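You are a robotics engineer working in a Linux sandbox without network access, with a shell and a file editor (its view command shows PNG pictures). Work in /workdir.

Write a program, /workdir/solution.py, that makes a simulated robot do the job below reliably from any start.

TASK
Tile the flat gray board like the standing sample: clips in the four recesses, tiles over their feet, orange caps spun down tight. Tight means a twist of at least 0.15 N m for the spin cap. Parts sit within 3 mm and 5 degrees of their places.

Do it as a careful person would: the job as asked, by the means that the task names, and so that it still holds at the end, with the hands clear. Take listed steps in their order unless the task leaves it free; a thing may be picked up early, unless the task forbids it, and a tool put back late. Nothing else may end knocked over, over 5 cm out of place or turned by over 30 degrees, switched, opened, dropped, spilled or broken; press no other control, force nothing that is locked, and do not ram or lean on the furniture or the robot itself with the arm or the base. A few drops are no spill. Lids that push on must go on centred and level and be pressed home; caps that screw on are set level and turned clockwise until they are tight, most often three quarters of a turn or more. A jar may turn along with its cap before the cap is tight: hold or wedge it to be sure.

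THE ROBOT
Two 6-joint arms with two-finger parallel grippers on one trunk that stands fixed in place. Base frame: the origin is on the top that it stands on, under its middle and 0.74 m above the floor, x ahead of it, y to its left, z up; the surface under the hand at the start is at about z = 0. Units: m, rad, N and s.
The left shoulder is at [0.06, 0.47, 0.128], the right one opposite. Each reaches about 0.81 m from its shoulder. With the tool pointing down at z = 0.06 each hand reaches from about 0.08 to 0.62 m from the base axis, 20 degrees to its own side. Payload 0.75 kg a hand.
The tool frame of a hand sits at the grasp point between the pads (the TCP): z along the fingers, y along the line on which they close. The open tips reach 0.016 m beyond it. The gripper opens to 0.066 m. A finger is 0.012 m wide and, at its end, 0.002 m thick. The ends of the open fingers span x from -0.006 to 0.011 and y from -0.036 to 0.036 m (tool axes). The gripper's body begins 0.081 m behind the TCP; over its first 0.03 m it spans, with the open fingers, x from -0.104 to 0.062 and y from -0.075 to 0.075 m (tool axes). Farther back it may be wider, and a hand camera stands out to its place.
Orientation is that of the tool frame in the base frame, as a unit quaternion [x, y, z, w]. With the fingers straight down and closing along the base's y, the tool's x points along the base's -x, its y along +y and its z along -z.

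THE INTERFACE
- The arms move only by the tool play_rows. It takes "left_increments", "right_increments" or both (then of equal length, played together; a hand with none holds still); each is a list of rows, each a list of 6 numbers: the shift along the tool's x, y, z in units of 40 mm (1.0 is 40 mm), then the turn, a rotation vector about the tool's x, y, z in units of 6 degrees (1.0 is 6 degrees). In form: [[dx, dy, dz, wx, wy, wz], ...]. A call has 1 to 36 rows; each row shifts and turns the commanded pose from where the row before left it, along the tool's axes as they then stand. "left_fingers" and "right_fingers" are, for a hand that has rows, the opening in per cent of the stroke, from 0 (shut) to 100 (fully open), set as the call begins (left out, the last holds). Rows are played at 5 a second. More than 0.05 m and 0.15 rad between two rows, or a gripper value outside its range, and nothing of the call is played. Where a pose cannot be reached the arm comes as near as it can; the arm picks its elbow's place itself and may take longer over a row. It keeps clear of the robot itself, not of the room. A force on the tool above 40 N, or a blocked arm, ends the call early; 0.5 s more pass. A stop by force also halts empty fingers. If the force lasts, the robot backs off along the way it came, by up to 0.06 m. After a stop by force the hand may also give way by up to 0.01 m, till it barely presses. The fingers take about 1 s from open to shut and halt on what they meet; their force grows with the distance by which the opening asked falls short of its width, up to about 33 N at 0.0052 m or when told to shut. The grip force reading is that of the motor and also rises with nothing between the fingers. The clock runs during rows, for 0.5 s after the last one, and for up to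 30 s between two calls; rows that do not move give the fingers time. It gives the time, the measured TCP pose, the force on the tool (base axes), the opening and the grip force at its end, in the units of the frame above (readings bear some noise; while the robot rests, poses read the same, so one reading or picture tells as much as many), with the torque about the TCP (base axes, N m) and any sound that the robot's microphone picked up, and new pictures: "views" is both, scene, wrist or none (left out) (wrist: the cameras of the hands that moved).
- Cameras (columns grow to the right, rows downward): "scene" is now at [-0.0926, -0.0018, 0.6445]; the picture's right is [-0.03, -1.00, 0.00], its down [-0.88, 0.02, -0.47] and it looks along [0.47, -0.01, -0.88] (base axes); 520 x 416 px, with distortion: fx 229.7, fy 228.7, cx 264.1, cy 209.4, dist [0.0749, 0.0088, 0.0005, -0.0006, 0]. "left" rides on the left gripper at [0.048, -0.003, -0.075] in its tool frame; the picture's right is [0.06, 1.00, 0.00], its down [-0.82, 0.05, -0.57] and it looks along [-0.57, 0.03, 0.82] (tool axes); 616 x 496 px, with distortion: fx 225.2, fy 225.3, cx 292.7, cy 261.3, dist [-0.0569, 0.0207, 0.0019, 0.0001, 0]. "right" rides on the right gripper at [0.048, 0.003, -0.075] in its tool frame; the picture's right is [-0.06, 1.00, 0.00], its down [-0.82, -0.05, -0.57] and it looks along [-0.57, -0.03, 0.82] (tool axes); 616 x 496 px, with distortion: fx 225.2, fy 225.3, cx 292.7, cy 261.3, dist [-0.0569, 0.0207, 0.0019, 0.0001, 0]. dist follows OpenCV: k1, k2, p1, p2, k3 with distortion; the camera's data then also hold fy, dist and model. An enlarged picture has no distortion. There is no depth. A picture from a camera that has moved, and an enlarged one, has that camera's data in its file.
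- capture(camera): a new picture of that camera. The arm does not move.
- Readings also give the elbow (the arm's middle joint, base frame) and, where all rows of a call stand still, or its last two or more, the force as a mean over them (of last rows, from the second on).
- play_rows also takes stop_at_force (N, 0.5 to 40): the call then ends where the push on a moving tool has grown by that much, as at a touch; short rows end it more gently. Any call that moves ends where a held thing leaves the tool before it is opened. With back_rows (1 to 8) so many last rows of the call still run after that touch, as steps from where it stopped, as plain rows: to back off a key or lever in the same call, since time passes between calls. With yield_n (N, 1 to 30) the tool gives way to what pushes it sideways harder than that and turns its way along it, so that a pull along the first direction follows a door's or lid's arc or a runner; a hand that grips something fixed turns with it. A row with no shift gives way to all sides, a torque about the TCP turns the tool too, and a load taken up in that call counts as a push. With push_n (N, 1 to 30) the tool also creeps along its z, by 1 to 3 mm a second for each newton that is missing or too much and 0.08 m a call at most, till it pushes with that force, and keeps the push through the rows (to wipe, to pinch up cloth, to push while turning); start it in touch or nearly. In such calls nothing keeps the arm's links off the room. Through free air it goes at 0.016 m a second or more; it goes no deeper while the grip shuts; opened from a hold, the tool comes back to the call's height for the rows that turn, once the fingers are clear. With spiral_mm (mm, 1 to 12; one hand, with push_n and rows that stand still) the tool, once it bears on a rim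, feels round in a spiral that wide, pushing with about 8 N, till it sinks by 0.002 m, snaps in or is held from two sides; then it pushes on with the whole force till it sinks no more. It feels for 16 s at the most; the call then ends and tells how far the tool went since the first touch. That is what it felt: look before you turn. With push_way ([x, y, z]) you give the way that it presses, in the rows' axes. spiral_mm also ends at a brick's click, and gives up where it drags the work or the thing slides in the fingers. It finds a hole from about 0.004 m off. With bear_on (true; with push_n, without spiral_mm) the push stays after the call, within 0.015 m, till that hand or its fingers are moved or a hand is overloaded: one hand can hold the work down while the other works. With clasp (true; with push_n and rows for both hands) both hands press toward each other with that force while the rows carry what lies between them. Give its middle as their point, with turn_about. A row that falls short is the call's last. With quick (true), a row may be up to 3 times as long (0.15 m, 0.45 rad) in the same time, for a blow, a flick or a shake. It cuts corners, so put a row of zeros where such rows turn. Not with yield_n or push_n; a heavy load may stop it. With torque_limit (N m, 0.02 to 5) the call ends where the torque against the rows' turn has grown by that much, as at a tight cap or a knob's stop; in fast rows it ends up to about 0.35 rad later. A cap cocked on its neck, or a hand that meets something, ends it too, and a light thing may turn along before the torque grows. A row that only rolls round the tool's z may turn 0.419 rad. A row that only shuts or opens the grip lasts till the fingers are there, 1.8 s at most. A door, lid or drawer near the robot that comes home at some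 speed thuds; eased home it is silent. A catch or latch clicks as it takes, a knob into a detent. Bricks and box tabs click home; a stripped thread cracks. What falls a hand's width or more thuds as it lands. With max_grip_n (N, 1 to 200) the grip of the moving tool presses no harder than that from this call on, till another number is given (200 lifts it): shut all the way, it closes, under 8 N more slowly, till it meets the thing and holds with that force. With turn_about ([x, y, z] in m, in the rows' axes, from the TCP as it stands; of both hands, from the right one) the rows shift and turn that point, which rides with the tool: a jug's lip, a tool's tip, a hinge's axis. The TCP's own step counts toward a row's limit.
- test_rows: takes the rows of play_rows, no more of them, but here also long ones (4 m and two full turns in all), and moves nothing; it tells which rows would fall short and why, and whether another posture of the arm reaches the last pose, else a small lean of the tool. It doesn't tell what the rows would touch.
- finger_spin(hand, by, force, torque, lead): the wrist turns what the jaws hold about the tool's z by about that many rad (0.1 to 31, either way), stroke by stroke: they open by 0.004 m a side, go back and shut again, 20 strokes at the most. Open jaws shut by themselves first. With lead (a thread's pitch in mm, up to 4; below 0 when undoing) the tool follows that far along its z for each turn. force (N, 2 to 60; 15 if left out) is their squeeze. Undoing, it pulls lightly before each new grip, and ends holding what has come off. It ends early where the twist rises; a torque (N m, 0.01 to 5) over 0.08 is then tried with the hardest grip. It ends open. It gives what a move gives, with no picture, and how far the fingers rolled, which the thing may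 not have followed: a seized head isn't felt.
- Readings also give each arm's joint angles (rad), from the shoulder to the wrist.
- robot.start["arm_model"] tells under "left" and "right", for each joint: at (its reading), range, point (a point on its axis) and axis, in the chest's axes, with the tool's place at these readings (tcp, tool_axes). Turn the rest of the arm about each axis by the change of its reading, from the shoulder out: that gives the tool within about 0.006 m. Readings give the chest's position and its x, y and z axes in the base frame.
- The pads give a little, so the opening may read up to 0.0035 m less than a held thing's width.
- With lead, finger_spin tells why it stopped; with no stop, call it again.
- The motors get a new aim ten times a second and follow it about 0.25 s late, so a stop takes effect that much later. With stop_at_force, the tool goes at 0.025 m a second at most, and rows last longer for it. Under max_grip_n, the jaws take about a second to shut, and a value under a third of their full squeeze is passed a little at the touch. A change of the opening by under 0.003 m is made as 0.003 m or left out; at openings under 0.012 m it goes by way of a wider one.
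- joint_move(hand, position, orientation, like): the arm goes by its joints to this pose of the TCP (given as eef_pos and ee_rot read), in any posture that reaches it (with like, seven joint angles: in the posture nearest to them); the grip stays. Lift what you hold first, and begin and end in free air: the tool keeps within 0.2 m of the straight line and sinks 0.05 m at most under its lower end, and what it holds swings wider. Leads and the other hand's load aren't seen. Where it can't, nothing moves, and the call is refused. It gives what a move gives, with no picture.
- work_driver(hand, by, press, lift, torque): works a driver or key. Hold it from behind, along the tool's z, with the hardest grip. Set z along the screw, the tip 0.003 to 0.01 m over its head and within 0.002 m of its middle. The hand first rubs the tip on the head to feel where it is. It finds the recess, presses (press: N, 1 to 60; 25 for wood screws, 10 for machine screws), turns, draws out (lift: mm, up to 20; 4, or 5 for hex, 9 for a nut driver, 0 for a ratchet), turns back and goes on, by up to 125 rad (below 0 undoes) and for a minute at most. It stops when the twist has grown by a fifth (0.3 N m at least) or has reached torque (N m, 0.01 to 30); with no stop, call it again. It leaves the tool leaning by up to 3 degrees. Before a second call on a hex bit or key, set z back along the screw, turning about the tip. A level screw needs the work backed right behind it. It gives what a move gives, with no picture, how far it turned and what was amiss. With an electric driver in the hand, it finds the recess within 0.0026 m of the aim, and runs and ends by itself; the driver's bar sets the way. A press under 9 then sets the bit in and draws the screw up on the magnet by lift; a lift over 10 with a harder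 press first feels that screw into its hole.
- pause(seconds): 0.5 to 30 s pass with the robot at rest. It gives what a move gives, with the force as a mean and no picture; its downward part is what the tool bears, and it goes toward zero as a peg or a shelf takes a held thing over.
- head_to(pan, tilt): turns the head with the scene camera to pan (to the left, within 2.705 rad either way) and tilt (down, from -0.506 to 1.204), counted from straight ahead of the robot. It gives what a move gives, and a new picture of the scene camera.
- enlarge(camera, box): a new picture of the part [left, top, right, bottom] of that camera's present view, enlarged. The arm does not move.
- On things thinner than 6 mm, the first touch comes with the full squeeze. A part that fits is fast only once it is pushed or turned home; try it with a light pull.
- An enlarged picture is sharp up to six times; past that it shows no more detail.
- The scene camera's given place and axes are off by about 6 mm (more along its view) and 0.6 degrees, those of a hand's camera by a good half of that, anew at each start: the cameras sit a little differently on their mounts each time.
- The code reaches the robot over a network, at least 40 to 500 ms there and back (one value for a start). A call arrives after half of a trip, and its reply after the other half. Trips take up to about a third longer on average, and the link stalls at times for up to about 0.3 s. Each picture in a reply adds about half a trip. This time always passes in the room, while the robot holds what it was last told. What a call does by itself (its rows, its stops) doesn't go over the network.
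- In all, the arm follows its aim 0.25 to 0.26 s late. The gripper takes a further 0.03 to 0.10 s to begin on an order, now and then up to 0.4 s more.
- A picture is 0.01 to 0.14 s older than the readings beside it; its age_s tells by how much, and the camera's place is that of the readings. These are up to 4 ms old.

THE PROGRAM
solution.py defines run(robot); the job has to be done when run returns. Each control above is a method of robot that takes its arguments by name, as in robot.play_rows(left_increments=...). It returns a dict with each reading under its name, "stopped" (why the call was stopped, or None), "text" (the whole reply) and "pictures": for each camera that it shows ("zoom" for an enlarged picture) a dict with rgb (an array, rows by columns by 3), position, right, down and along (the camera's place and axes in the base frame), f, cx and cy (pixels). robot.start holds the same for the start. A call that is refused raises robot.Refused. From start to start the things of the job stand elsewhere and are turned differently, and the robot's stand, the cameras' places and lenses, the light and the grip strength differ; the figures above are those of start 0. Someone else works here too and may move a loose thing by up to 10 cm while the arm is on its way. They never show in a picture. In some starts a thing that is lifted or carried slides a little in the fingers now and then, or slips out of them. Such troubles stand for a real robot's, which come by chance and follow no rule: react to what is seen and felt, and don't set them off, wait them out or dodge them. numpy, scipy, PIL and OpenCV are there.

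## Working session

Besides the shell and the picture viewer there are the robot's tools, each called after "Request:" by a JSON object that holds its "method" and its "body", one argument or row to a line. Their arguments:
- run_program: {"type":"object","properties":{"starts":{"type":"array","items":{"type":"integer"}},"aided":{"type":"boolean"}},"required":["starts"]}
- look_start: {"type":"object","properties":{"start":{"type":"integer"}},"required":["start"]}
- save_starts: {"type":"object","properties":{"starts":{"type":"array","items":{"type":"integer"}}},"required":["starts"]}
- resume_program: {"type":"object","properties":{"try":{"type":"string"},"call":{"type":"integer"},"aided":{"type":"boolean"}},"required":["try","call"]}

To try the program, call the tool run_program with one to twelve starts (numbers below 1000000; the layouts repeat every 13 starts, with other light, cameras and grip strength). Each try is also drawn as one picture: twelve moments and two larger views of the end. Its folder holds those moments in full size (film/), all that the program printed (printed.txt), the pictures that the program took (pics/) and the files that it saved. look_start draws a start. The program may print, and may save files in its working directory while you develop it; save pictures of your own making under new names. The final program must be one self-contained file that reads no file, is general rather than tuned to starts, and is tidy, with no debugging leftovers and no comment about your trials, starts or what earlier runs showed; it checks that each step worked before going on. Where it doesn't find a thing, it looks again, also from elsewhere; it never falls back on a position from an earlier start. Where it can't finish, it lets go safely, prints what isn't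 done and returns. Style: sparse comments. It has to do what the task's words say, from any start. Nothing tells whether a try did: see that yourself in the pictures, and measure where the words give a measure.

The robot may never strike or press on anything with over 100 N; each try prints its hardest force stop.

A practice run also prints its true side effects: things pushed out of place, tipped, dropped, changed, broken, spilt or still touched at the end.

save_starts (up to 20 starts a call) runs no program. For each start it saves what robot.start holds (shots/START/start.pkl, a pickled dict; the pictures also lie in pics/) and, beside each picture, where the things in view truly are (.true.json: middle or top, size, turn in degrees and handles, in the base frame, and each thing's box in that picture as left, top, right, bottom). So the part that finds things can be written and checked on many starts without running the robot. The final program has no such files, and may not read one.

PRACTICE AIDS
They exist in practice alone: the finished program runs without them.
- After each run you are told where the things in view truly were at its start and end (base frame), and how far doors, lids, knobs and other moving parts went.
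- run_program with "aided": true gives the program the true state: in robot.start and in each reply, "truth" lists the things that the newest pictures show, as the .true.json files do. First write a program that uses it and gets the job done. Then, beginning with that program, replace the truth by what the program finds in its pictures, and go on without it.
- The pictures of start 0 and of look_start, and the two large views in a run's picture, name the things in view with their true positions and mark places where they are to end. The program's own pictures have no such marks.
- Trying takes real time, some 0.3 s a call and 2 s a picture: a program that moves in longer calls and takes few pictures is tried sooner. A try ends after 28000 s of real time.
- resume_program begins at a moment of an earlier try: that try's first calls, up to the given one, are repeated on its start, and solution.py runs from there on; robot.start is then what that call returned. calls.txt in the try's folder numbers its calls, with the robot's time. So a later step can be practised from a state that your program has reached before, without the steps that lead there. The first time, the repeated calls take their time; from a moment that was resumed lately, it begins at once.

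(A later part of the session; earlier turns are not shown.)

View /workdir/tmp/m.png

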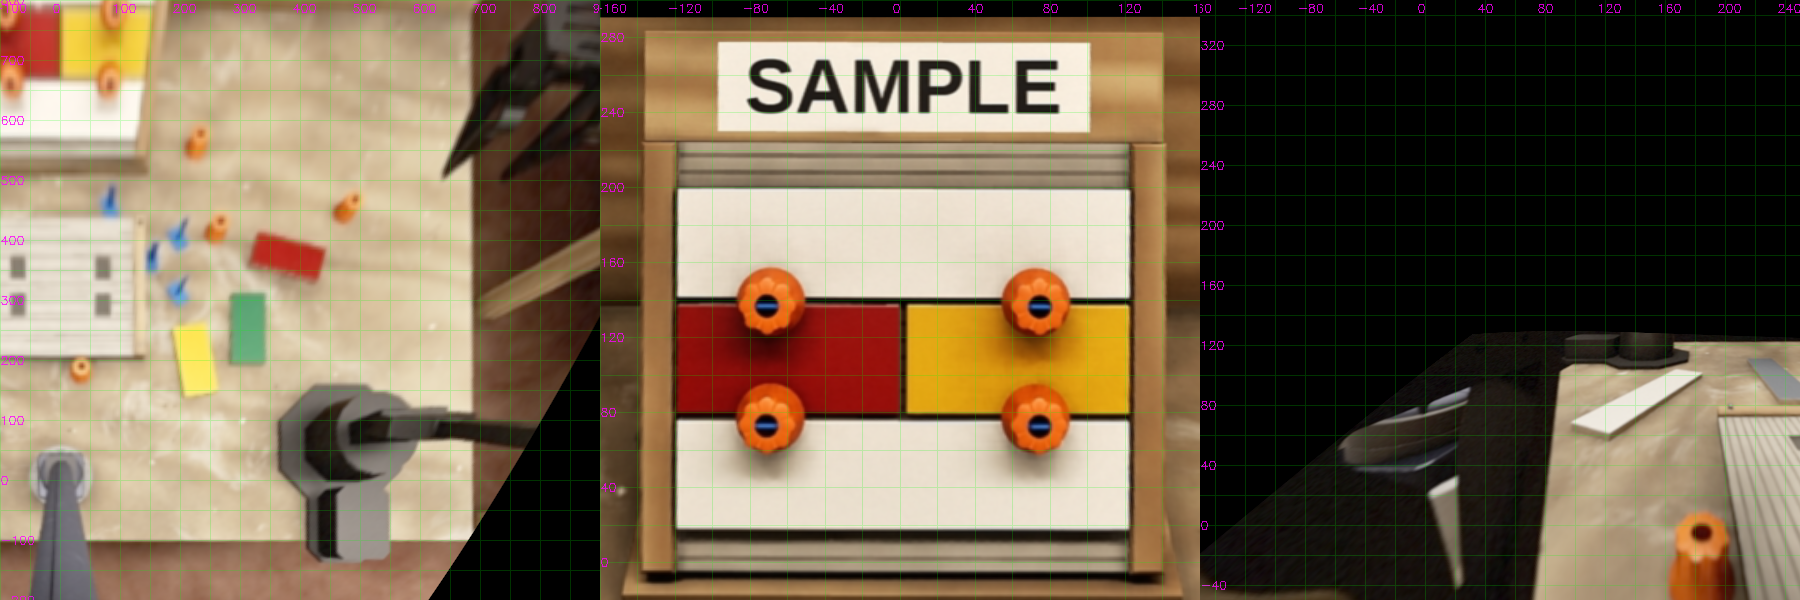

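```bash
cd /workdir && ls -la . dev tmp runs && cat dev/p1.py
```

```text
.:
total 48
drwxr-xr-x  8 agent agent 4096 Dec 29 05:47 .
drwxr-xr-x 22 root  root  4096 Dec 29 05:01 ..
drwxr-xr-x  2 agent agent 4096 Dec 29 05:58 dev
-rw-r--r--  1 agent agent  729 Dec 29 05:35 mont.py
drwxr-xr-x  2 agent agent 4096 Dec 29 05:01 pics
-rw-r--r--  1 agent agent 1299 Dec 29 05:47 plot.py
drwxr-xr-x  7 agent agent 4096 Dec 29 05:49 runs
drwxr-xr-x 35 agent agent 4096 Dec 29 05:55 shots
-rw-r--r--  1 agent agent 7553 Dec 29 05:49 solution.py
drwxr-xr-x  3 agent agent 4096 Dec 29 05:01 start0
drwxr-xr-x  2 agent agent 4096 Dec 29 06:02 tmp

dev:
total 56
drwxr-xr-x 2 agent agent  4096 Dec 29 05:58 .
drwxr-xr-x 8 agent agent  4096 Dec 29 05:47 ..
-rw-r--r-- 1 agent agent  1857 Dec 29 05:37 e2.py
-rw-r--r-- 1 agent agent   820 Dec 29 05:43 e3.py
-rw-r--r-- 1 agent agent  1834 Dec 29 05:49 e4.py
-rw-r--r-- 1 agent agent  1586 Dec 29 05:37 exp_common.py
-rw-r--r-- 1 agent agent  1666 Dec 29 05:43 kin.py
-rw-r--r-- 1 agent agent  1719 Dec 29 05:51 p1.py
-rw-r--r-- 1 agent agent 18587 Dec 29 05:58 p2.py
-rw-r--r-- 1 agent agent  2469 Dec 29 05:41 vis0.py

runs:
total 28
drwxr-xr-x 7 agent agent 4096 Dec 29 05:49 .
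drwxr-xr-x 8 agent agent 4096 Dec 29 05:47 ..
drwxr-xr-x 3 agent agent 4096 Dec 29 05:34 002_start1
drwxr-xr-x 4 agent agent 4096 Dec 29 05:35 003_start0
drwxr-xr-x 4 agent agent 4096 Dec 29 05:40 004_start1
drwxr-xr-x 4 agent agent 4096 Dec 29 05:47 005_start1
drwxr-xr-x 4 agent agent 4096 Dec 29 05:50 006_start1

tmp:
total 43088
drwxr-xr-x 2 agent agent     4096 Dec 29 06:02 .
drwxr-xr-x 8 agent agent     4096 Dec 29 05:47 ..
-rw-r--r-- 1 agent agent      278 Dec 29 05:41 Tscene1.pkl
-rw-r--r-- 1 agent agent     1700 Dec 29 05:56 c1.py
-rw-r--r-- 1 agent agent     2258 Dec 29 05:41 g1.py
-rw-r--r-- 1 agent agent     1454 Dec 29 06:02 g10.py
-rw-r--r-- 1 agent agent     4019 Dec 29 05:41 g2.py
-rw-r--r-- 1 agent agent     1735 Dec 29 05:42 g3.py
-rw-r--r-- 1 agent agent      852 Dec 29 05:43 g4.py
-rw-r--r-- 1 agent agent      727 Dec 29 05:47 g5.py
-rw-r--r-- 1 agent agent     1548 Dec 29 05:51 g6.py
-rw-r--r-- 1 agent agent     1918 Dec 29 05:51 g7.py
-rw-r--r-- 1 agent agent     1285 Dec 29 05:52 g8.py
-rw-r--r-- 1 agent agent     2519 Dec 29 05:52 g9.py
-rw-r--r-- 1 agent agent  1029559 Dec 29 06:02 m.png
-rw-r--r-- 1 agent agent  2445381 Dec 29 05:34 m0.png
-rw-r--r-- 1 agent agent  2585774 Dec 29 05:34 m1.png
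-rw-r--r-- 1 agent agent  2368402 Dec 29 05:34 m2.png
-rw-r--r-- 1 agent agent   596268 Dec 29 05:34 m3.png
-rw-r--r-- 1 agent agent    54223 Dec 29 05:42 poses_1.pkl
-rw-r--r-- 1 agent agent     1118 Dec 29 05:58 t1.py
-rw-r--r-- 1 agent agent 34962599 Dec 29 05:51 views6.pkl
"""Tiles the board like the sample: clips, then tiles, then caps.

Places are kept in the board's frame: origin on the bench under the board's middle,
x away from the robot, y to its left. Units are m and rad.
"""
import itertools

import cv2
import numpy as np
from scipy.ndimage import map_coordinates
from scipy.optimize import least_squares
from scipy.spatial.transform import Rotation

MM, DEG = 0.001, np.pi / 180
SIDE = {'left': 1, 'right': -1}


# ---------------------------------------------------------------- geometry

def rot(v):
    return cv2.Rodrigues(np.array(v, float))[0]


def rz(a):
    return rot([0, 0, a])


def ry(a):
    return rot([0, a, 0])


def rotvec(R):
    return Rotation.from_matrix(R).as_rotvec()


def pose(R=np.eye(3), p=(0, 0, 0)):
    T = np.eye(4)
    T[:3, :3], T[:3, 3] = R, p
    return T


def shift(x=0, y=0, z=0):
    return pose(p=(x, y, z))


def flat(x, y, z, yaw=0):
    return pose(rz(yaw), (x, y, z))


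def nudge(v):
    return pose(rot(v[3:6]), v[:3])


def unnudge(T):
    return np.r_[T[:3, 3], rotvec(T[:3, :3])]


def inv(T):
    return pose(T[:3, :3].T, -T[:3, :3].T @ T[:3, 3])


def apply(T, P):
    return np.asarray(P) @ T[:3, :3].T + T[:3, 3]


def yaw_of(T):
    return np.arctan2(-T[0, 1], T[1, 1])


def wrap(a, period=2 * np.pi):
    return (a + period / 2) % period - period / 2


def apart(A, B):
    return np.linalg.norm(A[:2, 3] - B[:2, 3])


def box(x0, x1, y0, y1, z0, z1):
    return np.array(list(itertools.product((x0, x1), (y0, y1), (z0, z1))), float)


def ring(radius, z, n=24):
    a = np.arange(n) * 2 * np.pi / n
    return np.column_stack([radius * np.cos(a), radius * np.sin(a), np.full(n, z)])


DOWN = pose(np.diag([-1.0, 1, -1]))
```

```bash
cd /workdir && cat dev/p2.py
```

```text
# ---------------------------------------------------------------- the parts

BOARD_TOP, RAIL_TOP, RECESS_DEPTH = 16 * MM, 21 * MM, 3 * MM
JOINT_X, CLIP_Y, ROW_PITCH, HALF_Y = 31 * MM, 70 * MM, 62 * MM, 61 * MM
TILE_W, TILE_H, CLIP_H, CAP_H = 58 * MM, 10 * MM, 43 * MM, 26 * MM
TILE_LENGTH = {'white': 0.24, 'grey': 0.24, 'red': 0.118, 'yellow': 0.118, 'green': 0.118}
STOCK = {'clip': 4, 'cap': 4, 'white': 2, 'grey': 1, 'red': 1, 'yellow': 1, 'green': 1}
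RECESSES = [(x * JOINT_X, y * CLIP_Y) for x in (1, -1) for y in (1, -1)]
BOARD_COLOUR = np.array([1.0, 0.9, 0.77])


def solids(kind):
    """Corner points of a part's convex pieces. A tile's length and a stem's width run along y."""
    if kind == 'clip':
        return [box(-18, 18, -12, 12, 0, 3) * MM, box(-1, 1, -5, 5, 3, 42.7) * MM]
    if kind == 'cap':
        return [np.vstack([ring(18, 0), ring(18, 1.5), ring(13, 8)]) * MM,
                np.vstack([ring(13.5, 8), ring(13.5, 26)]) * MM]
    half = TILE_LENGTH[kind] / 2
    return [box(-TILE_W / 2, TILE_W / 2, -half, half, 0, TILE_H)]


def finger_solids(width):
    """What the fingers hide from their own camera, in the tool's frame."""
    def cut(side, z, back, front, inner, outer):
        return box(back, front, side * (500 * width + inner), side * (500 * width + outer), z, z)
    return [np.vstack([cut(s, 12.9, -1.2, 8.7, -0.3, 1.9), cut(s, -45, -23, 17, 4, 42)]) * MM for s in (1, -1)]


# ---------------------------------------------------------------- pictures

def ramp(v, low, high):
    return np.clip((v - low) / (high - low), 0, 1)


class View:
    """A picture, and the pose T of the camera that took it."""

    def __init__(self, picture, gains=1.0):
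        self.rgb = cv2.GaussianBlur((picture['rgb'] * np.float32(gains)).astype(np.float32), (0, 0), 0.7)
        self.size = np.array(self.rgb.shape[1::-1])
        self.f = np.array([picture['f'], picture.get('fy') or picture['f']], float)
        self.centre = np.array([picture['cx'], picture['cy']], float)
        self.dist = np.zeros(5) if picture.get('dist') is None else np.array(picture['dist'], float)
        u, _, vt = np.linalg.svd(np.column_stack([picture[k] for k in ('right', 'down', 'along')]))
        self.T = pose(u @ vt, picture['position'])
        self.hidden = np.zeros(self.rgb.shape[:2], np.uint8)
        self.scores = {}

    def project(self, P):
        C = apply(inv(self.T), P)
        x, y = (np.clip(C[..., i] / np.maximum(C[..., 2], 1e-3), -4, 4) for i in (0, 1))
        k1, k2, p1, p2, k3 = self.dist
        r = x * x + y * y
        g = 1 + r * (k1 + r * (k2 + r * k3))
        return np.stack([x * g + 2 * p1 * x * y + p2 * (r + 2 * x * x),
                         y * g + 2 * p2 * x * y + p1 * (r + 2 * y * y)], -1) * self.f + self.centre

    def draw(self, hulls, margin=0):
        mask = np.zeros_like(self.hidden)
        for P in hulls:
            if apply(inv(self.T), P)[:, 2].min() > 0.005:
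                i, j = np.triu_indices(len(P), 1) if len(P) <= 16 else ([], [])
                uv = np.clip(self.project(np.vstack([P, (P[i] + P[j]) / 2])), -2e3, 2e3)
                cv2.fillConvexPoly(mask, cv2.convexHull(np.round(uv * 8).astype(np.int32)), 1, shift=3)
        return cv2.dilate(mask, np.ones((2 * margin + 1,) * 2, np.uint8))

    def without(self, hulls, margin=3):
        """A copy in which whatever these solids cover counts as hidden."""
        other = object.__new__(View)
        other.__dict__.update(self.__dict__, hidden=self.hidden | self.draw(hulls, margin))
        return other

    def shows(self, uv, border=4):
        col, row = np.moveaxis(np.clip(uv + 0.5, 0, self.size - 1).astype(int), -1, 0)
        return (uv > border).all(-1) & (uv < self.size - 1 - border).all(-1) & (self.hidden[row, col] == 0)

    def colour_at(self, P):
        uv = self.project(P)
        col, row = uv[self.shows(uv)].round().astype(int).T
        return self.rgb[row, col]

    def score(self, kind):
        """How much each pixel looks like this kind of part, from 0 to 1."""
        if kind not in self.scores:
            hue, sat, val = cv2.split(cv2.cvtColor(self.rgb / 255, cv2.COLOR_RGB2HSV))

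            def tint(middle, half, least):
                near = ramp(-abs(wrap(hue - middle, 360)), -half - 2, -half + 2)
                return near * ramp(sat, least - 0.06, least + 0.06) * ramp(val, 0.1, 0.2)
            if kind in ('white', 'grey'):
                pale = self.rgb.min(2)
                bench, white = np.median(pale[val > 0.25]) if (val > 0.25).any() else 0, pale.max()
                level = (pale - bench) / max(white - bench, 1)
                self.scores[kind] = (ramp(level, 0.3, 0.6) * ramp(-sat, -0.3, -0.2) if kind == 'white' else
                                     ramp(self.rgb[..., 2] / (self.rgb[..., 0] + 1), 0.88, 0.98)
                                     * ramp(-sat, -0.4, -0.3) * ramp(val, 0.18, 0.26) * ramp(-level, -0.6, -0.4))
            else:
                self.scores[kind] = tint(*{'clip': (220, 28, 0.32), 'cap': (20, 11, 0.66), 'red': (-3, 13, 0.5),
                                           'yellow': (52, 13, 0.55), 'green': (135, 35, 0.3)}[kind])
        return self.scores[kind]

    def lookup(self, image, P):
        """The image's values at a grid of points, and where they are in sight."""
        uv = self.project(P).astype(np.float32)
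        return cv2.remap(image.astype(np.float32), uv, None, cv2.INTER_LINEAR), self.shows(uv, 2)


# ---------------------------------------------------------------- fitting shapes to edges

def segment(a, b, outward, count, margin=0.1):
    """Marks along an edge: rows of point, direction and outward side."""
    a, b = np.array(a, float), np.array(b, float)
    along = (b - a) / np.linalg.norm(b - a)
    P = a + np.linspace(margin, 1 - margin, count)[:, None] * (b - a)
    return np.hstack([P, np.tile(np.r_[along, outward], (count, 1))])


def rectangle(x, y, z, half_x, half_y, count_x, count_y):
    return [segment((x + s * half_x, y - half_y, z), (x + s * half_x, y + half_y, z), (s, 0, 0), count_y, 0.05)
            for s in (1, -1)] + [
            segment((x - half_x, y + s * half_y, z), (x + half_x, y + s * half_y, z), (0, s, 0), count_x, 0.1)
            for s in (1, -1)]


def circle(radius, z, count):
    out = ring(1, 0, count)
    return np.hstack([ring(radius, z, count), np.cross([0, 0, 1], out), out])


def silhouette(view, T, corners, spacing):
    hull = corners[cv2.convexHull(view.project(apply(T, corners)).astype(np.float32), returnPoints=False)[:, 0]]
    eye, marks = apply(inv(T), view.T[:3, 3]), []
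    for a, b in zip(hull, np.roll(hull, -1, 0)):
        out = np.cross(b - a, a - eye)
        out *= np.sign(out @ (a - corners.mean(0))) / np.linalg.norm(out)
        marks.append(segment(a, b, out, max(2, int(np.linalg.norm(b - a) / spacing)), 0.15))
    return np.vstack(marks)


RIMS = np.vstack([m for x, y in RECESSES for m in rectangle(x, y, BOARD_TOP, 19 * MM, 13 * MM, 14, 10)])
STRIPES = np.vstack([
    segment((9 * k + 1.25 * s, a, 16), (9 * k + 1.25 * s, b, 16), (1000 * s, 0, 0), (b - a) // 12)
    for k in range(-12, 13) for s in (1, -1)
    for a, b in ([(-120, -85), (-53, 53), (85, 120)] if 0 < abs(k) < 6 else [(-120, 120)])]) * np.repeat([MM, 1, MM], 3)


def rim_marks(view, T):
    return [(view, RIMS, view.rgb[..., 0])]


def board_marks(view, T):
    P = apply(T, STRIPES[:, :3])
    wide = np.linalg.norm(view.project(P + T[:3, 0] * 2.5 * MM) - view.project(P), axis=1) > 1.8
    return rim_marks(view, T) + [(view, STRIPES[wide], view.rgb[..., 0])]


def finger_marks(width):
    marks = []
    for s in (1, -1):
        def at(x, out, z):
            return np.array([x, s * (500 * width - 0.28 + out), z]) * MM
        marks += [segment(at(-1.2, 0, 12.9), at(8.7, 0, 12.9), (0, -s, 0), 8),
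                  segment(at(-1.2, 0, 12.9), at(-10.3, 2.58, -12.1), (0, -s, 0), 14, 0.06),
                  segment(at(8.7, 2.16, 12.9), at(10.5, 12.58, -3.1), (1, 0, 0), 12)]
    return lambda view, T: [(view, np.vstack(marks), view.rgb.mean(2))]


def clip_marks(view, T, seated=False):
    foot, stem = solids('clip')
    image = view.rgb[..., 0] - view.rgb[..., 2]
    rim = np.vstack(rectangle(0, 0, 3 * MM, 18 * MM, 12 * MM, 14, 10)) if seated else silhouette(view, T, foot, 2 * MM)
    return [(view.without([apply(T, stem)]), rim, image),
            (view.without([apply(T, foot)]), silhouette(view, T, stem, 2 * MM), image)]


def seated_marks(view, T):
    return clip_marks(view, T, True)


def stem_marks(view, T):
    marks = silhouette(view, T, box(-1, 1, -5.3, 5.3, 13, 42.7) * MM, 0.7 * MM)
    return [(view, marks[marks[:, 2] > 16 * MM], view.rgb[..., 0] - view.rgb[..., 2])]


def cap_marks(view, T):
    eye = apply(inv(T), view.T[:3, 3])
    flange = circle(18 * MM, 0, 48)
    flange[:, 2] = 1.5 * MM * (flange[:, 6:9] @ eye < 18 * MM)
    body = apply(T, np.vstack([ring(14, 8), ring(14, 26)]) * MM)
    return [(view, circle(6 * MM, CAP_H, 32), view.rgb[..., 0]), (view.without([body]), flange, view.rgb)]


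def marks_of(kind):
    if kind in TILE_LENGTH:
        half = TILE_LENGTH[kind] / 2
        rim = np.vstack(rectangle(0, 0, TILE_H, TILE_W / 2 - 0.2 * MM, half - 0.2 * MM, 20, int(half / 1.5 / MM)))
        return lambda view, T: [(view, rim, view.rgb)]
    return {'clip': clip_marks, 'cap': cap_marks}[kind]


def find_edges(view, image, T, marks, reach):
    """Looks across each mark for an edge; a one-channel image must brighten outward."""
    P = apply(T, marks[:, :3])
    uv = view.project(P)
    keep = view.shows(uv)
    marks, P, uv = marks[keep], P[keep], uv[keep]
    if not len(P):
        return None
    along = view.project(P + marks[:, 3:6] @ T[:3, :3].T * 1e-4) - uv
    along /= np.linalg.norm(along, axis=1, keepdims=True) + 1e-12
    normal = along[:, ::-1] * [-1, 1]
    outward = view.project(P + marks[:, 6:9] @ T[:3, :3].T * 1e-4) - uv
    normal *= np.sign((normal * outward).sum(1, keepdims=True))
    span = np.clip(reach * view.f[0] / np.maximum(apply(inv(view.T), P)[:, 2], 0.02), 2, 40)[:, None]
    steps = np.arange(-np.ceil(span.max()) - 2, np.ceil(span.max()) + 2.1, 0.5)
    line = uv[:, None] + normal[:, None] * steps[:, None]
    profile = sum(cv2.remap(np.ascontiguousarray(image), (line + along[:, None] * k).astype(np.float32), None,
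                            cv2.INTER_LINEAR, borderMode=cv2.BORDER_REPLICATE) for k in (-1, 0, 1)) / 3
    slope, steps = profile[:, 2:] - profile[:, :-2], steps[1:-1]
    if slope.ndim == 3:
        slope = np.sqrt((slope ** 2).mean(2))
    slope = slope * view.shows(line[:, 1:-1], 1)
    best = (slope * (abs(steps) <= span) * np.exp(-0.5 * (steps / span) ** 2)).argmax(1)
    peak = slope[np.arange(len(P)), best]
    weight = np.maximum(slope - 0.5 * peak[:, None], 0) * (abs(steps - steps[best][:, None]) <= 2)
    offset = (weight * steps).sum(1) / (weight.sum(1) + 1e-9)
    return view, marks, uv + normal * offset[:, None], normal, peak, span[:, 0]


def doubt(move, turn, pivot=(0, 0, 0)):
    """Information matrix of a pose that is unsure by so many mm and degrees about a pivot."""
    A = np.eye(6)
    A[:3, 3:] = np.cross(np.eye(3), pivot)
    sigma = np.r_[np.broadcast_to(move, 3) * MM, np.broadcast_to(turn, 3) * DEG]
    return np.linalg.inv(A @ np.diag(sigma ** 2) @ A.T)


class Fit:
    """Moves a shape from `start` till its marks lie on edges; reaches are in mm."""

    def __init__(self, views, marks, start, prior, reaches, least=2.5):
        self.T, self.info, self.share, self.count = start, np.zeros((6, 6)), 0.0, 0
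        for reach in reaches:
            found = [find_edges(v, image, self.T, m, reach * MM)
                     for view in views for v, m, image in marks(view, self.T)]
            found = [f for f in found if f]
            if not found:
                self.share, self.count = 0.0, 0
                return
            peak, span = (np.concatenate([f[k] for f in found]) for k in (4, 5))
            for _ in range(4):
                miss, J = (np.concatenate(a) for a in zip(*(self.residuals(*f[:4]) for f in found)))
                weight = (peak > least) / (1 + (miss / np.maximum(0.6, span / 4)) ** 2)
                self.info = J.T @ (J * weight[:, None])
                pull = J.T @ (weight * miss) + prior @ unnudge(inv(start) @ self.T)
                self.T = self.T @ nudge(-np.linalg.solve(self.info + prior, pull))
            self.marks = np.vstack([f[1] for f in found])
            self.good = (peak > least) & (abs(miss) < np.maximum(1.0, span / 2.5))
            self.share, self.count = self.good.mean(), int(self.good.sum())
        self.sigma = np.sqrt(np.diag(np.linalg.inv(self.info + prior)))

    def residuals(self, view, marks, target, normal):
        P, C = marks[:, :3], inv(view.T) @ self.T
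        Q = apply(C, P)
        g = normal * view.f / Q[:, 2:]
        g = np.column_stack([g, -(g * Q[:, :2]).sum(1) / Q[:, 2]]) @ C[:3, :3]
        return ((view.project(apply(self.T, P)) - target) * normal).sum(1), np.hstack([g, np.cross(P, g)])


# ---------------------------------------------------------------- searching the bench

class Plan:
    """A grid over the bench on which pictures are compared with outlines."""

    def __init__(self, x0, x1, y0, y1, cell=2 * MM):
        self.cell = cell
        self.X, self.Y = np.meshgrid(np.arange(x0, x1, cell), np.arange(y0, y1, cell), indexing='ij')

    def spread(self, views, image_of, z):
        P = np.stack([self.X, self.Y, np.full_like(self.X, z)], -1)
        layers = [view.lookup(image_of(view), P) for view in views]
        count = sum(seen.astype(np.float32) for _, seen in layers)
        return sum(value * seen for value, seen in layers) / np.maximum(count, 1), np.minimum(count, 1)

    def stencil(self, inside, radius, yaw):
        k = np.arange(-int(radius / self.cell), int(radius / self.cell) + 1) * self.cell
        x, y = np.meshgrid(k, k, indexing='ij')
        mask = inside(x * np.cos(yaw) + y * np.sin(yaw), y * np.cos(yaw) - x * np.sin(yaw)).astype(np.float32)
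        return mask / mask.sum()

    def match(self, value, seen, inner, outer, radius, yaws):
        """For each cell the best contrast between two regions round it, and the turn that gives it."""
        best, turn = np.full(value.shape, -np.inf), np.zeros(value.shape)
        for yaw in yaws:
            means = []
            for region in (inner, outer):
                k = self.stencil(region, radius, yaw)
                total, share = (cv2.filter2D(a.astype(np.float32), -1, k, borderType=cv2.BORDER_CONSTANT)
                                for a in (value * seen, seen))
                means.append(total / np.maximum(share, 0.7))
            contrast = means[0] - means[1]
            turn[contrast > best] = yaw
            best = np.maximum(best, contrast)
        return best, turn

    def peaks(self, score, turn, least, spacing, most):
        score, out = score.copy(), []
        while len(out) < most and score.max() > least:
            i = np.unravel_index(score.argmax(), score.shape)
            out.append(flat(self.X[i], self.Y[i], 0, turn[i]))
            score[np.hypot(self.X - self.X[i], self.Y - self.Y[i]) < spacing] = -np.inf
        return out


def find_board(view, plan, turn_range, prior):
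    def recess(grow):
        return lambda x, y: (abs(abs(x) - JOINT_X) < 19 * MM + grow) & (abs(abs(y) - CLIP_Y) < 13 * MM + grow)
    value, seen = plan.spread([view], lambda v: np.log(v.rgb.min(2) + 20), BOARD_TOP)
    value = np.minimum(np.where(seen > 0, cv2.medianBlur(value, 3) - np.log(20), 0), 9)
    score, turn = plan.match(-value, seen, recess(0), lambda x, y: recess(8 * MM)(x, y) & ~recess(2 * MM)(x, y),
                             0.11, np.arange(-turn_range, turn_range + 1, 3) * DEG)
    fits = [Fit([view], rim_marks, T, prior, (8, 6, 4, 3, 2)) for T in plan.peaks(score, turn, 0.1, 0.02, 5)]
    return max(fits, key=lambda f: f.count * f.share, default=None)


def overlap(view, kind, T):
    """The share of a part's visible outline that has its colour, and the share that is in sight."""
    whole = view.draw([apply(T, s[s[:, 2] > 0] if kind in TILE_LENGTH else s) for s in solids(kind)]) > 0
    part = whole & (view.hidden == 0)
    in_frame = np.mean([((uv > 0) & (uv < view.size)).all(1).mean() for uv in
                        (view.project(apply(T, s)) for s in solids(kind))])
    return (view.score(kind)[part].mean(), in_frame * part.sum() / whole.sum()) if part.any() else (0.0, 0.0)


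def resting(move, turn):
    return doubt((move, move, 0.01), (0.01, 0.01, turn))


def find_parts(views, kind, plan, z=0.0):
    """Poses of the upright parts of one kind that stand at height z."""
    def spread(height):
        return plan.spread(views, lambda v: v.score(kind), z + height)

    def disc(low, high):
        return lambda x, y: (np.hypot(x, y) >= low * MM) & (np.hypot(x, y) < high * MM)
    if kind in TILE_LENGTH:
        def tile(grow):
            return lambda x, y: (abs(x) < TILE_W / 2 + grow) & (abs(y) < TILE_LENGTH[kind] / 2 + grow)
        score, turn = plan.match(*spread(TILE_H), tile(-MM), lambda x, y: tile(9 * MM)(x, y) & ~tile(2 * MM)(x, y),
                                 TILE_LENGTH[kind] / 2 + 0.016, np.arange(0, 180, 4) * DEG)
        starts = [[T] for T in plan.peaks(score, turn, 0.4, 0.055, 4)]
    else:
        layers = ((2, 0, 12), (35, 0, 3)) if kind == 'clip' else ((2, 0, 17), (26, 7, 13))
        score = sum(share * plan.match(*spread(height * MM), disc(low, high), disc(25, 30), 0.03, [0])[0]
                    for share, (height, low, high) in zip((0.7, 0.3), layers))
        turns = np.arange(0, 180, 30) * DEG if kind == 'clip' else [0]
        starts = [[T @ flat(0, 0, 0, a) for a in turns] for T in plan.peaks(score, score * 0, 0.25, 0.024, 10)]
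    out = []
    for group in starts:
        near = [v for v in views if v.shows(v.project(apply(shift(z=z) @ group[0], np.vstack(solids(kind))))).any()]
        fits = [Fit(near, marks_of(kind), shift(z=z) @ T, resting(10, 30), (6, 4, 2.5, 1.5, 1.5), 4) for T in group]
        best = max(fits, key=lambda f: f.share)
        colour, sight = max((overlap(v, kind, best.T) for v in near), key=lambda o: o[1], default=(0, 0))
        out.append((best.share * colour, best, colour, sight))
    parts = []
    for _, fit, colour, sight in sorted(out, key=lambda o: -o[0]):
        if fit.share > 0.5 and colour > 0.55 and sight > 0.35 and all(apart(fit.T, T) > 0.02 for T in parts):
            parts.append(fit.T)
    return parts
```

```bash
cd /workdir && cat dev/kin.py dev/exp_common.py && cat solution.py | tail -80 && cat tmp/t1.py && cat mont.py plot.py
```

```text
import numpy as np
from scipy.spatial.transform import Rotation as Rot

SIDE = {'left': 1.0, 'right': -1.0}
def rx(a): c, s = np.cos(a), np.sin(a); return np.array([[1, 0, 0], [0, c, -s], [0, s, c]])
def ry(a): c, s = np.cos(a), np.sin(a); return np.array([[c, 0, s], [0, 1, 0], [-s, 0, c]])
def rz(a): c, s = np.cos(a), np.sin(a); return np.array([[c, -s, 0], [s, c, 0], [0, 0, 1]])
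def rotv(v): return Rot.from_rotvec(v).as_matrix()
def vecr(R): return Rot.from_matrix(R).as_rotvec()
def pose(R=np.eye(3), p=(0, 0, 0)):
    T = np.eye(4); T[:3, :3] = R; T[:3, 3] = p; return T
def inv(T): return pose(T[:3, :3].T, -T[:3, :3].T @ T[:3, 3])
def down(yaw): return rz(yaw) @ np.diag([-1., 1, -1])
def fk(h, q):
    s = -SIDE[h]
    T = pose(rz(s*q[0]) @ ry(q[1]), (0.06, -s*0.47, 0.128))
    T = T @ pose(ry(q[2]), (0.0595, 0, 0.3))
    T = T @ pose(rz(s*q[3]) @ ry(q[4]) @ rz(s*q[5]), (0, 0, 0.3))
    return T @ pose(p=(0, 0, 0.1997))
def q6(r, h):
    return np.delete(np.array(r[h+'_joint angles'], float), 2)
def read(r, h):
    return pose(Rot.from_quat(r[h+'_ee_rot']).as_matrix(), r[h+'_eef_pos'])
L1, A1 = np.hypot(0.0595, 0.3), np.arctan2(0.0595, 0.3)
def ik(h, T):
    s = -SIDE[h]
    w = T[:3, 3]-0.1997*T[:3, 2]-(0.06, -s*0.47, 0.128)
    a = np.arctan2(w[1], w[0]); d = np.linalg.norm(w)
    c = (d*d-L1*L1-0.09)/(0.6*L1)
    if abs(c) > 1: return None
    e = np.arccos(c)
    q2 = np.arctan2(np.hypot(w[0], w[1]), w[2])-np.arctan2(0.3*np.sin(e), L1+0.3*c)-A1
    q3 = e+A1
    M = (rz(a) @ ry(q2+q3)).T @ T[:3, :3]
    return np.array([s*a, q2, q3, s*np.arctan2(M[1, 2], M[0, 2]), np.arccos(np.clip(M[2, 2], -1, 1)), s*np.arctan2(M[2, 1], -M[2, 0])])
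import pickle
class Ex:
    def __init__(s, robot):
        s.robot = robot; s.r = robot.start
        s.cmd = {h: read(s.r, h) for h in SIDE}
        s.log = [('start', None, None, robot.start)]
    def rec(s, tag, h, r, verbose=True):
        s.log.append((tag, h, None if h is None else s.cmd[h].copy(), r))
        if h is not None and 't' in r:
            s.r = r
            T = read(r, h)
            if verbose: print(len(s.log)-1, tag, h, 't', r['t'], 'cmd', np.round(s.cmd[h][:3,3]*1000,1), 'err', np.round((T[:3,3]-s.cmd[h][:3,3])*1000,1), np.round(np.degrees(vecr(T[:3,:3]@s.cmd[h][:3,:3].T)),1), 'F', r[h+'_ft_force'], 'w', r[h+'_gripper_width'], r[h+'_grip_force'], r['stopped'])
        return r
    def go(s, h, p, R=None, step=0.03, tag='go', still=2, **kw):
        T0 = s.cmd[h]; p = np.array(p, float)
        if R is None: R = T0[:3,:3]
        rv = vecr(T0[:3,:3].T @ R)
        n = int(max(1, np.ceil(np.linalg.norm(p-T0[:3,3])/step), np.ceil(np.linalg.norm(rv)/0.12)))
        rows = []
        for i in range(n):
            Ri = T0[:3,:3] @ rotv(rv*i/n)
            rows.append([float(x) for x in list(Ri.T @ ((p-T0[:3,3])/n)/0.04)+list(np.degrees(rv/n)/6)])
        if 'f' in kw: kw[h+'_fingers'] = kw.pop('f')
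        r = s.robot.play_rows(**{h+'_increments': rows+[[0]*6]*still}, **kw)
        s.cmd[h] = pose(R, p)
        return s.rec(tag, h, r)
    def zoom(s, cam, box, tag='zoom'):
        return s.rec(tag, None, s.robot.enlarge(camera=cam, box=[int(b) for b in box]))
    def save(s):
        pickle.dump(s.log, open('log.pkl','wb'))
D = np.radians
        X, Y = np.meshgrid(np.arange(x1, x0, -res), np.arange(y1, y0, -res), indexing='ij')
        uv = s.proj(np.stack([X, Y, X*0+z], -1), T).astype(np.float32)
        return cv2.remap(s.rgb, uv[..., 0], uv[..., 1], cv2.INTER_CUBIC)
def measure(v, img, P, Q, T, reach, sign=1):
    # P on the edge, Q a little outside; img grows (sign 1) going outward
    pass
def edges(img, uv, n, reach, sign):
    t = np.arange(-reach-1, reach+1.01, 0.5)
    tan = np.column_stack([-n[:, 1], n[:, 0]])
    prof = 0
    for o in (-1, 0, 1):
        xy = uv[:, None]+n[:, None]*t[None, :, None]+tan[:, None]*o
        prof = prof+map_coordinates(img, [xy[..., 1], xy[..., 0]], order=1, mode='nearest')/3
    g = (prof[:, 2:]-prof[:, :-2]); t = t[1:-1]
    g = np.where(np.asarray(sign).reshape(-1, 1) == 0, abs(g), g*np.asarray(sign).reshape(-1, 1))
    k = np.clip(g.argmax(1), 1, len(t)-2); i = np.arange(len(g))
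    w = np.clip(g-0.4*g[i, k][:, None], 0, None)*(abs(t[None]-t[k][:, None]) <= 2.5)
    return (w*t).sum(1)/(w.sum(1)+1e-9), g[i, k]
import pickle
class Ex:
    def __init__(s, robot):
        s.robot = robot; s.r = robot.start
        s.cmd = {h: read(s.r, h) for h in SIDE}
        s.log = [('start', None, None, robot.start)]
    def rec(s, tag, h, r, verbose=True):
        s.log.append((tag, h, None if h is None else s.cmd[h].copy(), r))
        if h is not None and 't' in r:
            s.r = r
            T = read(r, h)
            if False: print(len(s.log)-1, tag, h, 't', r['t'], 'cmd', np.round(s.cmd[h][:3,3]*1000,1), 'err', np.round((T[:3,3]-s.cmd[h][:3,3])*1000,1), np.round(np.degrees(vecr(T[:3,:3]@s.cmd[h][:3,:3].T)),1), 'F', r[h+'_ft_force'], 'w', r[h+'_gripper_width'], r[h+'_grip_force'], r['stopped'])
        return r
    def go(s, h, p, R=None, step=0.03, tag='go', still=2, **kw):
        T0 = s.cmd[h]; p = np.array(p, float)
        if R is None: R = T0[:3,:3]
        rv = vecr(T0[:3,:3].T @ R)
        n = int(max(1, np.ceil(np.linalg.norm(p-T0[:3,3])/step), np.ceil(np.linalg.norm(rv)/0.12)))
        rows = []
        for i in range(n):
            Ri = T0[:3,:3] @ rotv(rv*i/n)
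            rows.append([float(x) for x in list(Ri.T @ ((p-T0[:3,3])/n)/0.04)+list(np.degrees(rv/n)/6)])
        if 'f' in kw: kw[h+'_fingers'] = kw.pop('f')
        r = s.robot.play_rows(**{h+'_increments': rows+[[0]*6]*still}, **kw)
        s.cmd[h] = pose(R, p)
        return s.rec(tag, h, r)
    def zoom(s, cam, box, tag='zoom'):
        return s.rec(tag, None, s.robot.enlarge(camera=cam, box=[int(b) for b in box]))
    def save(s):
        pickle.dump(s.log, open('log.pkl','wb'))
D = np.radians
def run(robot):
    e = Ex(robot)
    e.go('left', [0.3,0.45,0.25], down(0))
    e.go('right', [0.3,-0.45,0.25], down(0))
    for pan,tilt in ((1.2,0.6),(-1.2,0.6),(-0.5,1.1),(0,1.1)):
        e.rec('head', None, robot.head_to(pan=pan, tilt=tilt))
    h='right'
    for (x,y,z,yaw) in [(0.32,-0.10,0.14,0),(0.32,-0.10,0.10,90),(0.25,-0.05,0.08,60),(0.32,-0.2,0.10,90),(0.32,-0.08,0.06,90),(0.32,-0.08,0.1,-60)]:
        e.go(h, [x,y,z], down(D(yaw)), views='wrist', tag='cal')
    e.go(h, [0.32,-0.08,0.06], down(D(90)), views='wrist', tag='cal'); e.zoom(h,[180,150,400,320])
    # the other hand seen from the side
    e.go(h, [0.28,-0.15,0.10], down(D(90)), views='wrist', tag='cal')
    e.go('left', [0.28,0.06,0.10], down(D(-90)), views='wrist', tag='cal')
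    e.rec('fing', None, robot.capture(camera='right')); e.zoom(h,[200,330,400,490],'fing')
    e.go('left', [0.28,0.06,0.10], down(D(0)), views='wrist', tag='cal')
    e.rec('fing', None, robot.capture(camera='right')); e.zoom(h,[200,330,400,490],'fing')
    e.go('left', [0.3,0.45,0.25], down(0))
    # clip at (0.317,-0.199) yaw 124, cap at (0.183,-0.034)
    for c,tag,yaws in (((0.317,-0.199),'clip',(34,124,-11)),((0.183,-0.034),'cap',(90,0))):
        for yaw in yaws:
            for back in (0.0,0.09):
                u = np.array([np.cos(D(yaw)),np.sin(D(yaw))])
                p = np.array(c)-u*back
                e.go(h,[*p,0.085],down(D(yaw)),views='wrist',tag=tag)
                v = View(e.r['pictures'][h]); uv = v.proj(np.array([*c,0.02]))
                e.zoom(h,[uv[0]-75,uv[1]-60,uv[0]+75,uv[1]+60],tag+'z')
    e.go(h,[0.35,-0.2,0.15],down(D(60)),views='wrist',tag='sample')
    e.go(h,[0.55,-0.3,0.15],down(D(90)),views='wrist',tag='sample')
    e.go('right', [0.3,-0.45,0.25], down(0))
    e.zoom('scene',[215,60,315,160],'sample')
    e.save()
exec(open('dev/p1.py').read()+open('dev/p2.py').read())
import pickle,json,time
np.set_printoptions(precision=1,suppress=True,linewidth=170)
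for s in range(0,33,2):
    t0=time.time()
    d=pickle.load(open(f'shots/{s}/start.pkl','rb'));th=json.load(open(f'shots/{s}/pics/000_scene.true.json'))['things']
    g=[t for t in th if 'grey' in t['name']][0]['centre'];B=np.array([g[0]-.005,g[1]-.31,0])
    v=View(d['pictures']['scene'])
    f=find_board(v,Plan(.05,.6,-.45,.45),30,doubt(15,(1,1,10)))
    col=np.median(v.colour_at(apply(f.T,np.c_[np.random.uniform(-.1,.1,(300,2))*[1,.45],np.full(300,.016)])),0)
    gains=BOARD_COLOUR/col*col.mean()/BOARD_COLOUR.mean()
    v=View(d['pictures']['scene'],gains);v.T=shift(*B)@inv(f.T)@v.T
    out=[]
    for k in STOCK:
        P=find_parts([v],k,Plan(-.1,.78,-.75,.7,3*MM));tr=[t for t in th if k in t['name']]
        e=[min(np.hypot(*(T[:2,3]-t['centre'][:2])) for t in tr)*1000 if tr else 999 for T in P]
        out.append('%s %d/%d %s'%(k,len(P),len(tr),np.round(e).astype(int)))
    print(s,(f.T[:3,3]-B)*1000,'%.2f'%f.share,' '.join(out),'%.0fs'%(time.time()-t0))
import sys,cv2,numpy as np
def mont(files,out,cols=2,w=640):
    ims=[]
    for f in files:
        im=cv2.imread(f) if isinstance(f,str) else f
        im=cv2.resize(im,(w,int(im.shape[0]*w/im.shape[1])),interpolation=cv2.INTER_AREA if im.shape[1]>w else cv2.INTER_CUBIC)
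        if isinstance(f,str): cv2.putText(im,f.split('/')[-1][:-4],(4,16),0,0.55,(0,255,0),1)
        ims.append(im)
    H=max(i.shape[0] for i in ims)
    ims=[np.pad(i,((0,H-i.shape[0]),(0,0),(0,0))) for i in ims]
    while len(ims)%cols: ims.append(ims[0]*0)
    cv2.imwrite(out,np.vstack([np.hstack(ims[i:i+cols]) for i in range(0,len(ims),cols)]))
if __name__=='__main__':
    mont(sys.argv[3:],'/workdir/tmp/m.png',int(sys.argv[1]),int(sys.argv[2]))
import cv2,numpy as np
COL=[(255,0,0),(0,160,0),(0,0,255),(200,0,200),(0,160,200),(90,90,90)]
def panel(series,w=400,h=300,title='',dots=True):
    im=np.full((h,w,3),255,np.uint8)
    X=np.concatenate([s[0] for s in series]);Y=np.concatenate([s[1] for s in series])
    x0,x1,y0,y1=X.min(),X.max()+1e-9,Y.min(),Y.max()+1e-9
    f=lambda x,y:(int(35+(x-x0)/(x1-x0)*(w-45)),int(h-20-(y-y0)/(y1-y0)*(h-40)))
    def ticks(a,b):
        s=10**np.floor(np.log10((b-a)/3));s*=5 if (b-a)/s>15 else 2 if (b-a)/s>8 else 1
        return np.arange(np.ceil(a/s)*s,b,s)
    for t in ticks(y0,y1): cv2.line(im,f(x0,t),f(x1,t),(225,225,225));cv2.putText(im,'%g'%round(t,5),(0,f(x0,t)[1]+4),0,.35,(0,0,0))
    for t in ticks(x0,x1): cv2.line(im,f(t,y0),f(t,y1),(225,225,225));cv2.putText(im,'%g'%round(t,5),(f(t,y0)[0]-8,h-5),0,.35,(0,0,0))
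    for k,(x,y) in enumerate(series):
        p=[f(a,b) for a,b in zip(x,y)]
        cv2.polylines(im,[np.array(p)],False,COL[k%6],1,cv2.LINE_AA)
        if dots:
            for q in p: cv2.circle(im,q,2,COL[k%6],-1)
    cv2.putText(im,title,(40,12),0,.45,(0,0,0));return im
def grid(ps,cols,out='/workdir/tmp/m.png'):
    ps=list(ps)
    while len(ps)%cols: ps.append(ps[0]*0+255)
    cv2.imwrite(out,np.vstack([np.hstack(ps[i:i+cols]) for i in range(0,len(ps),cols)]))
```

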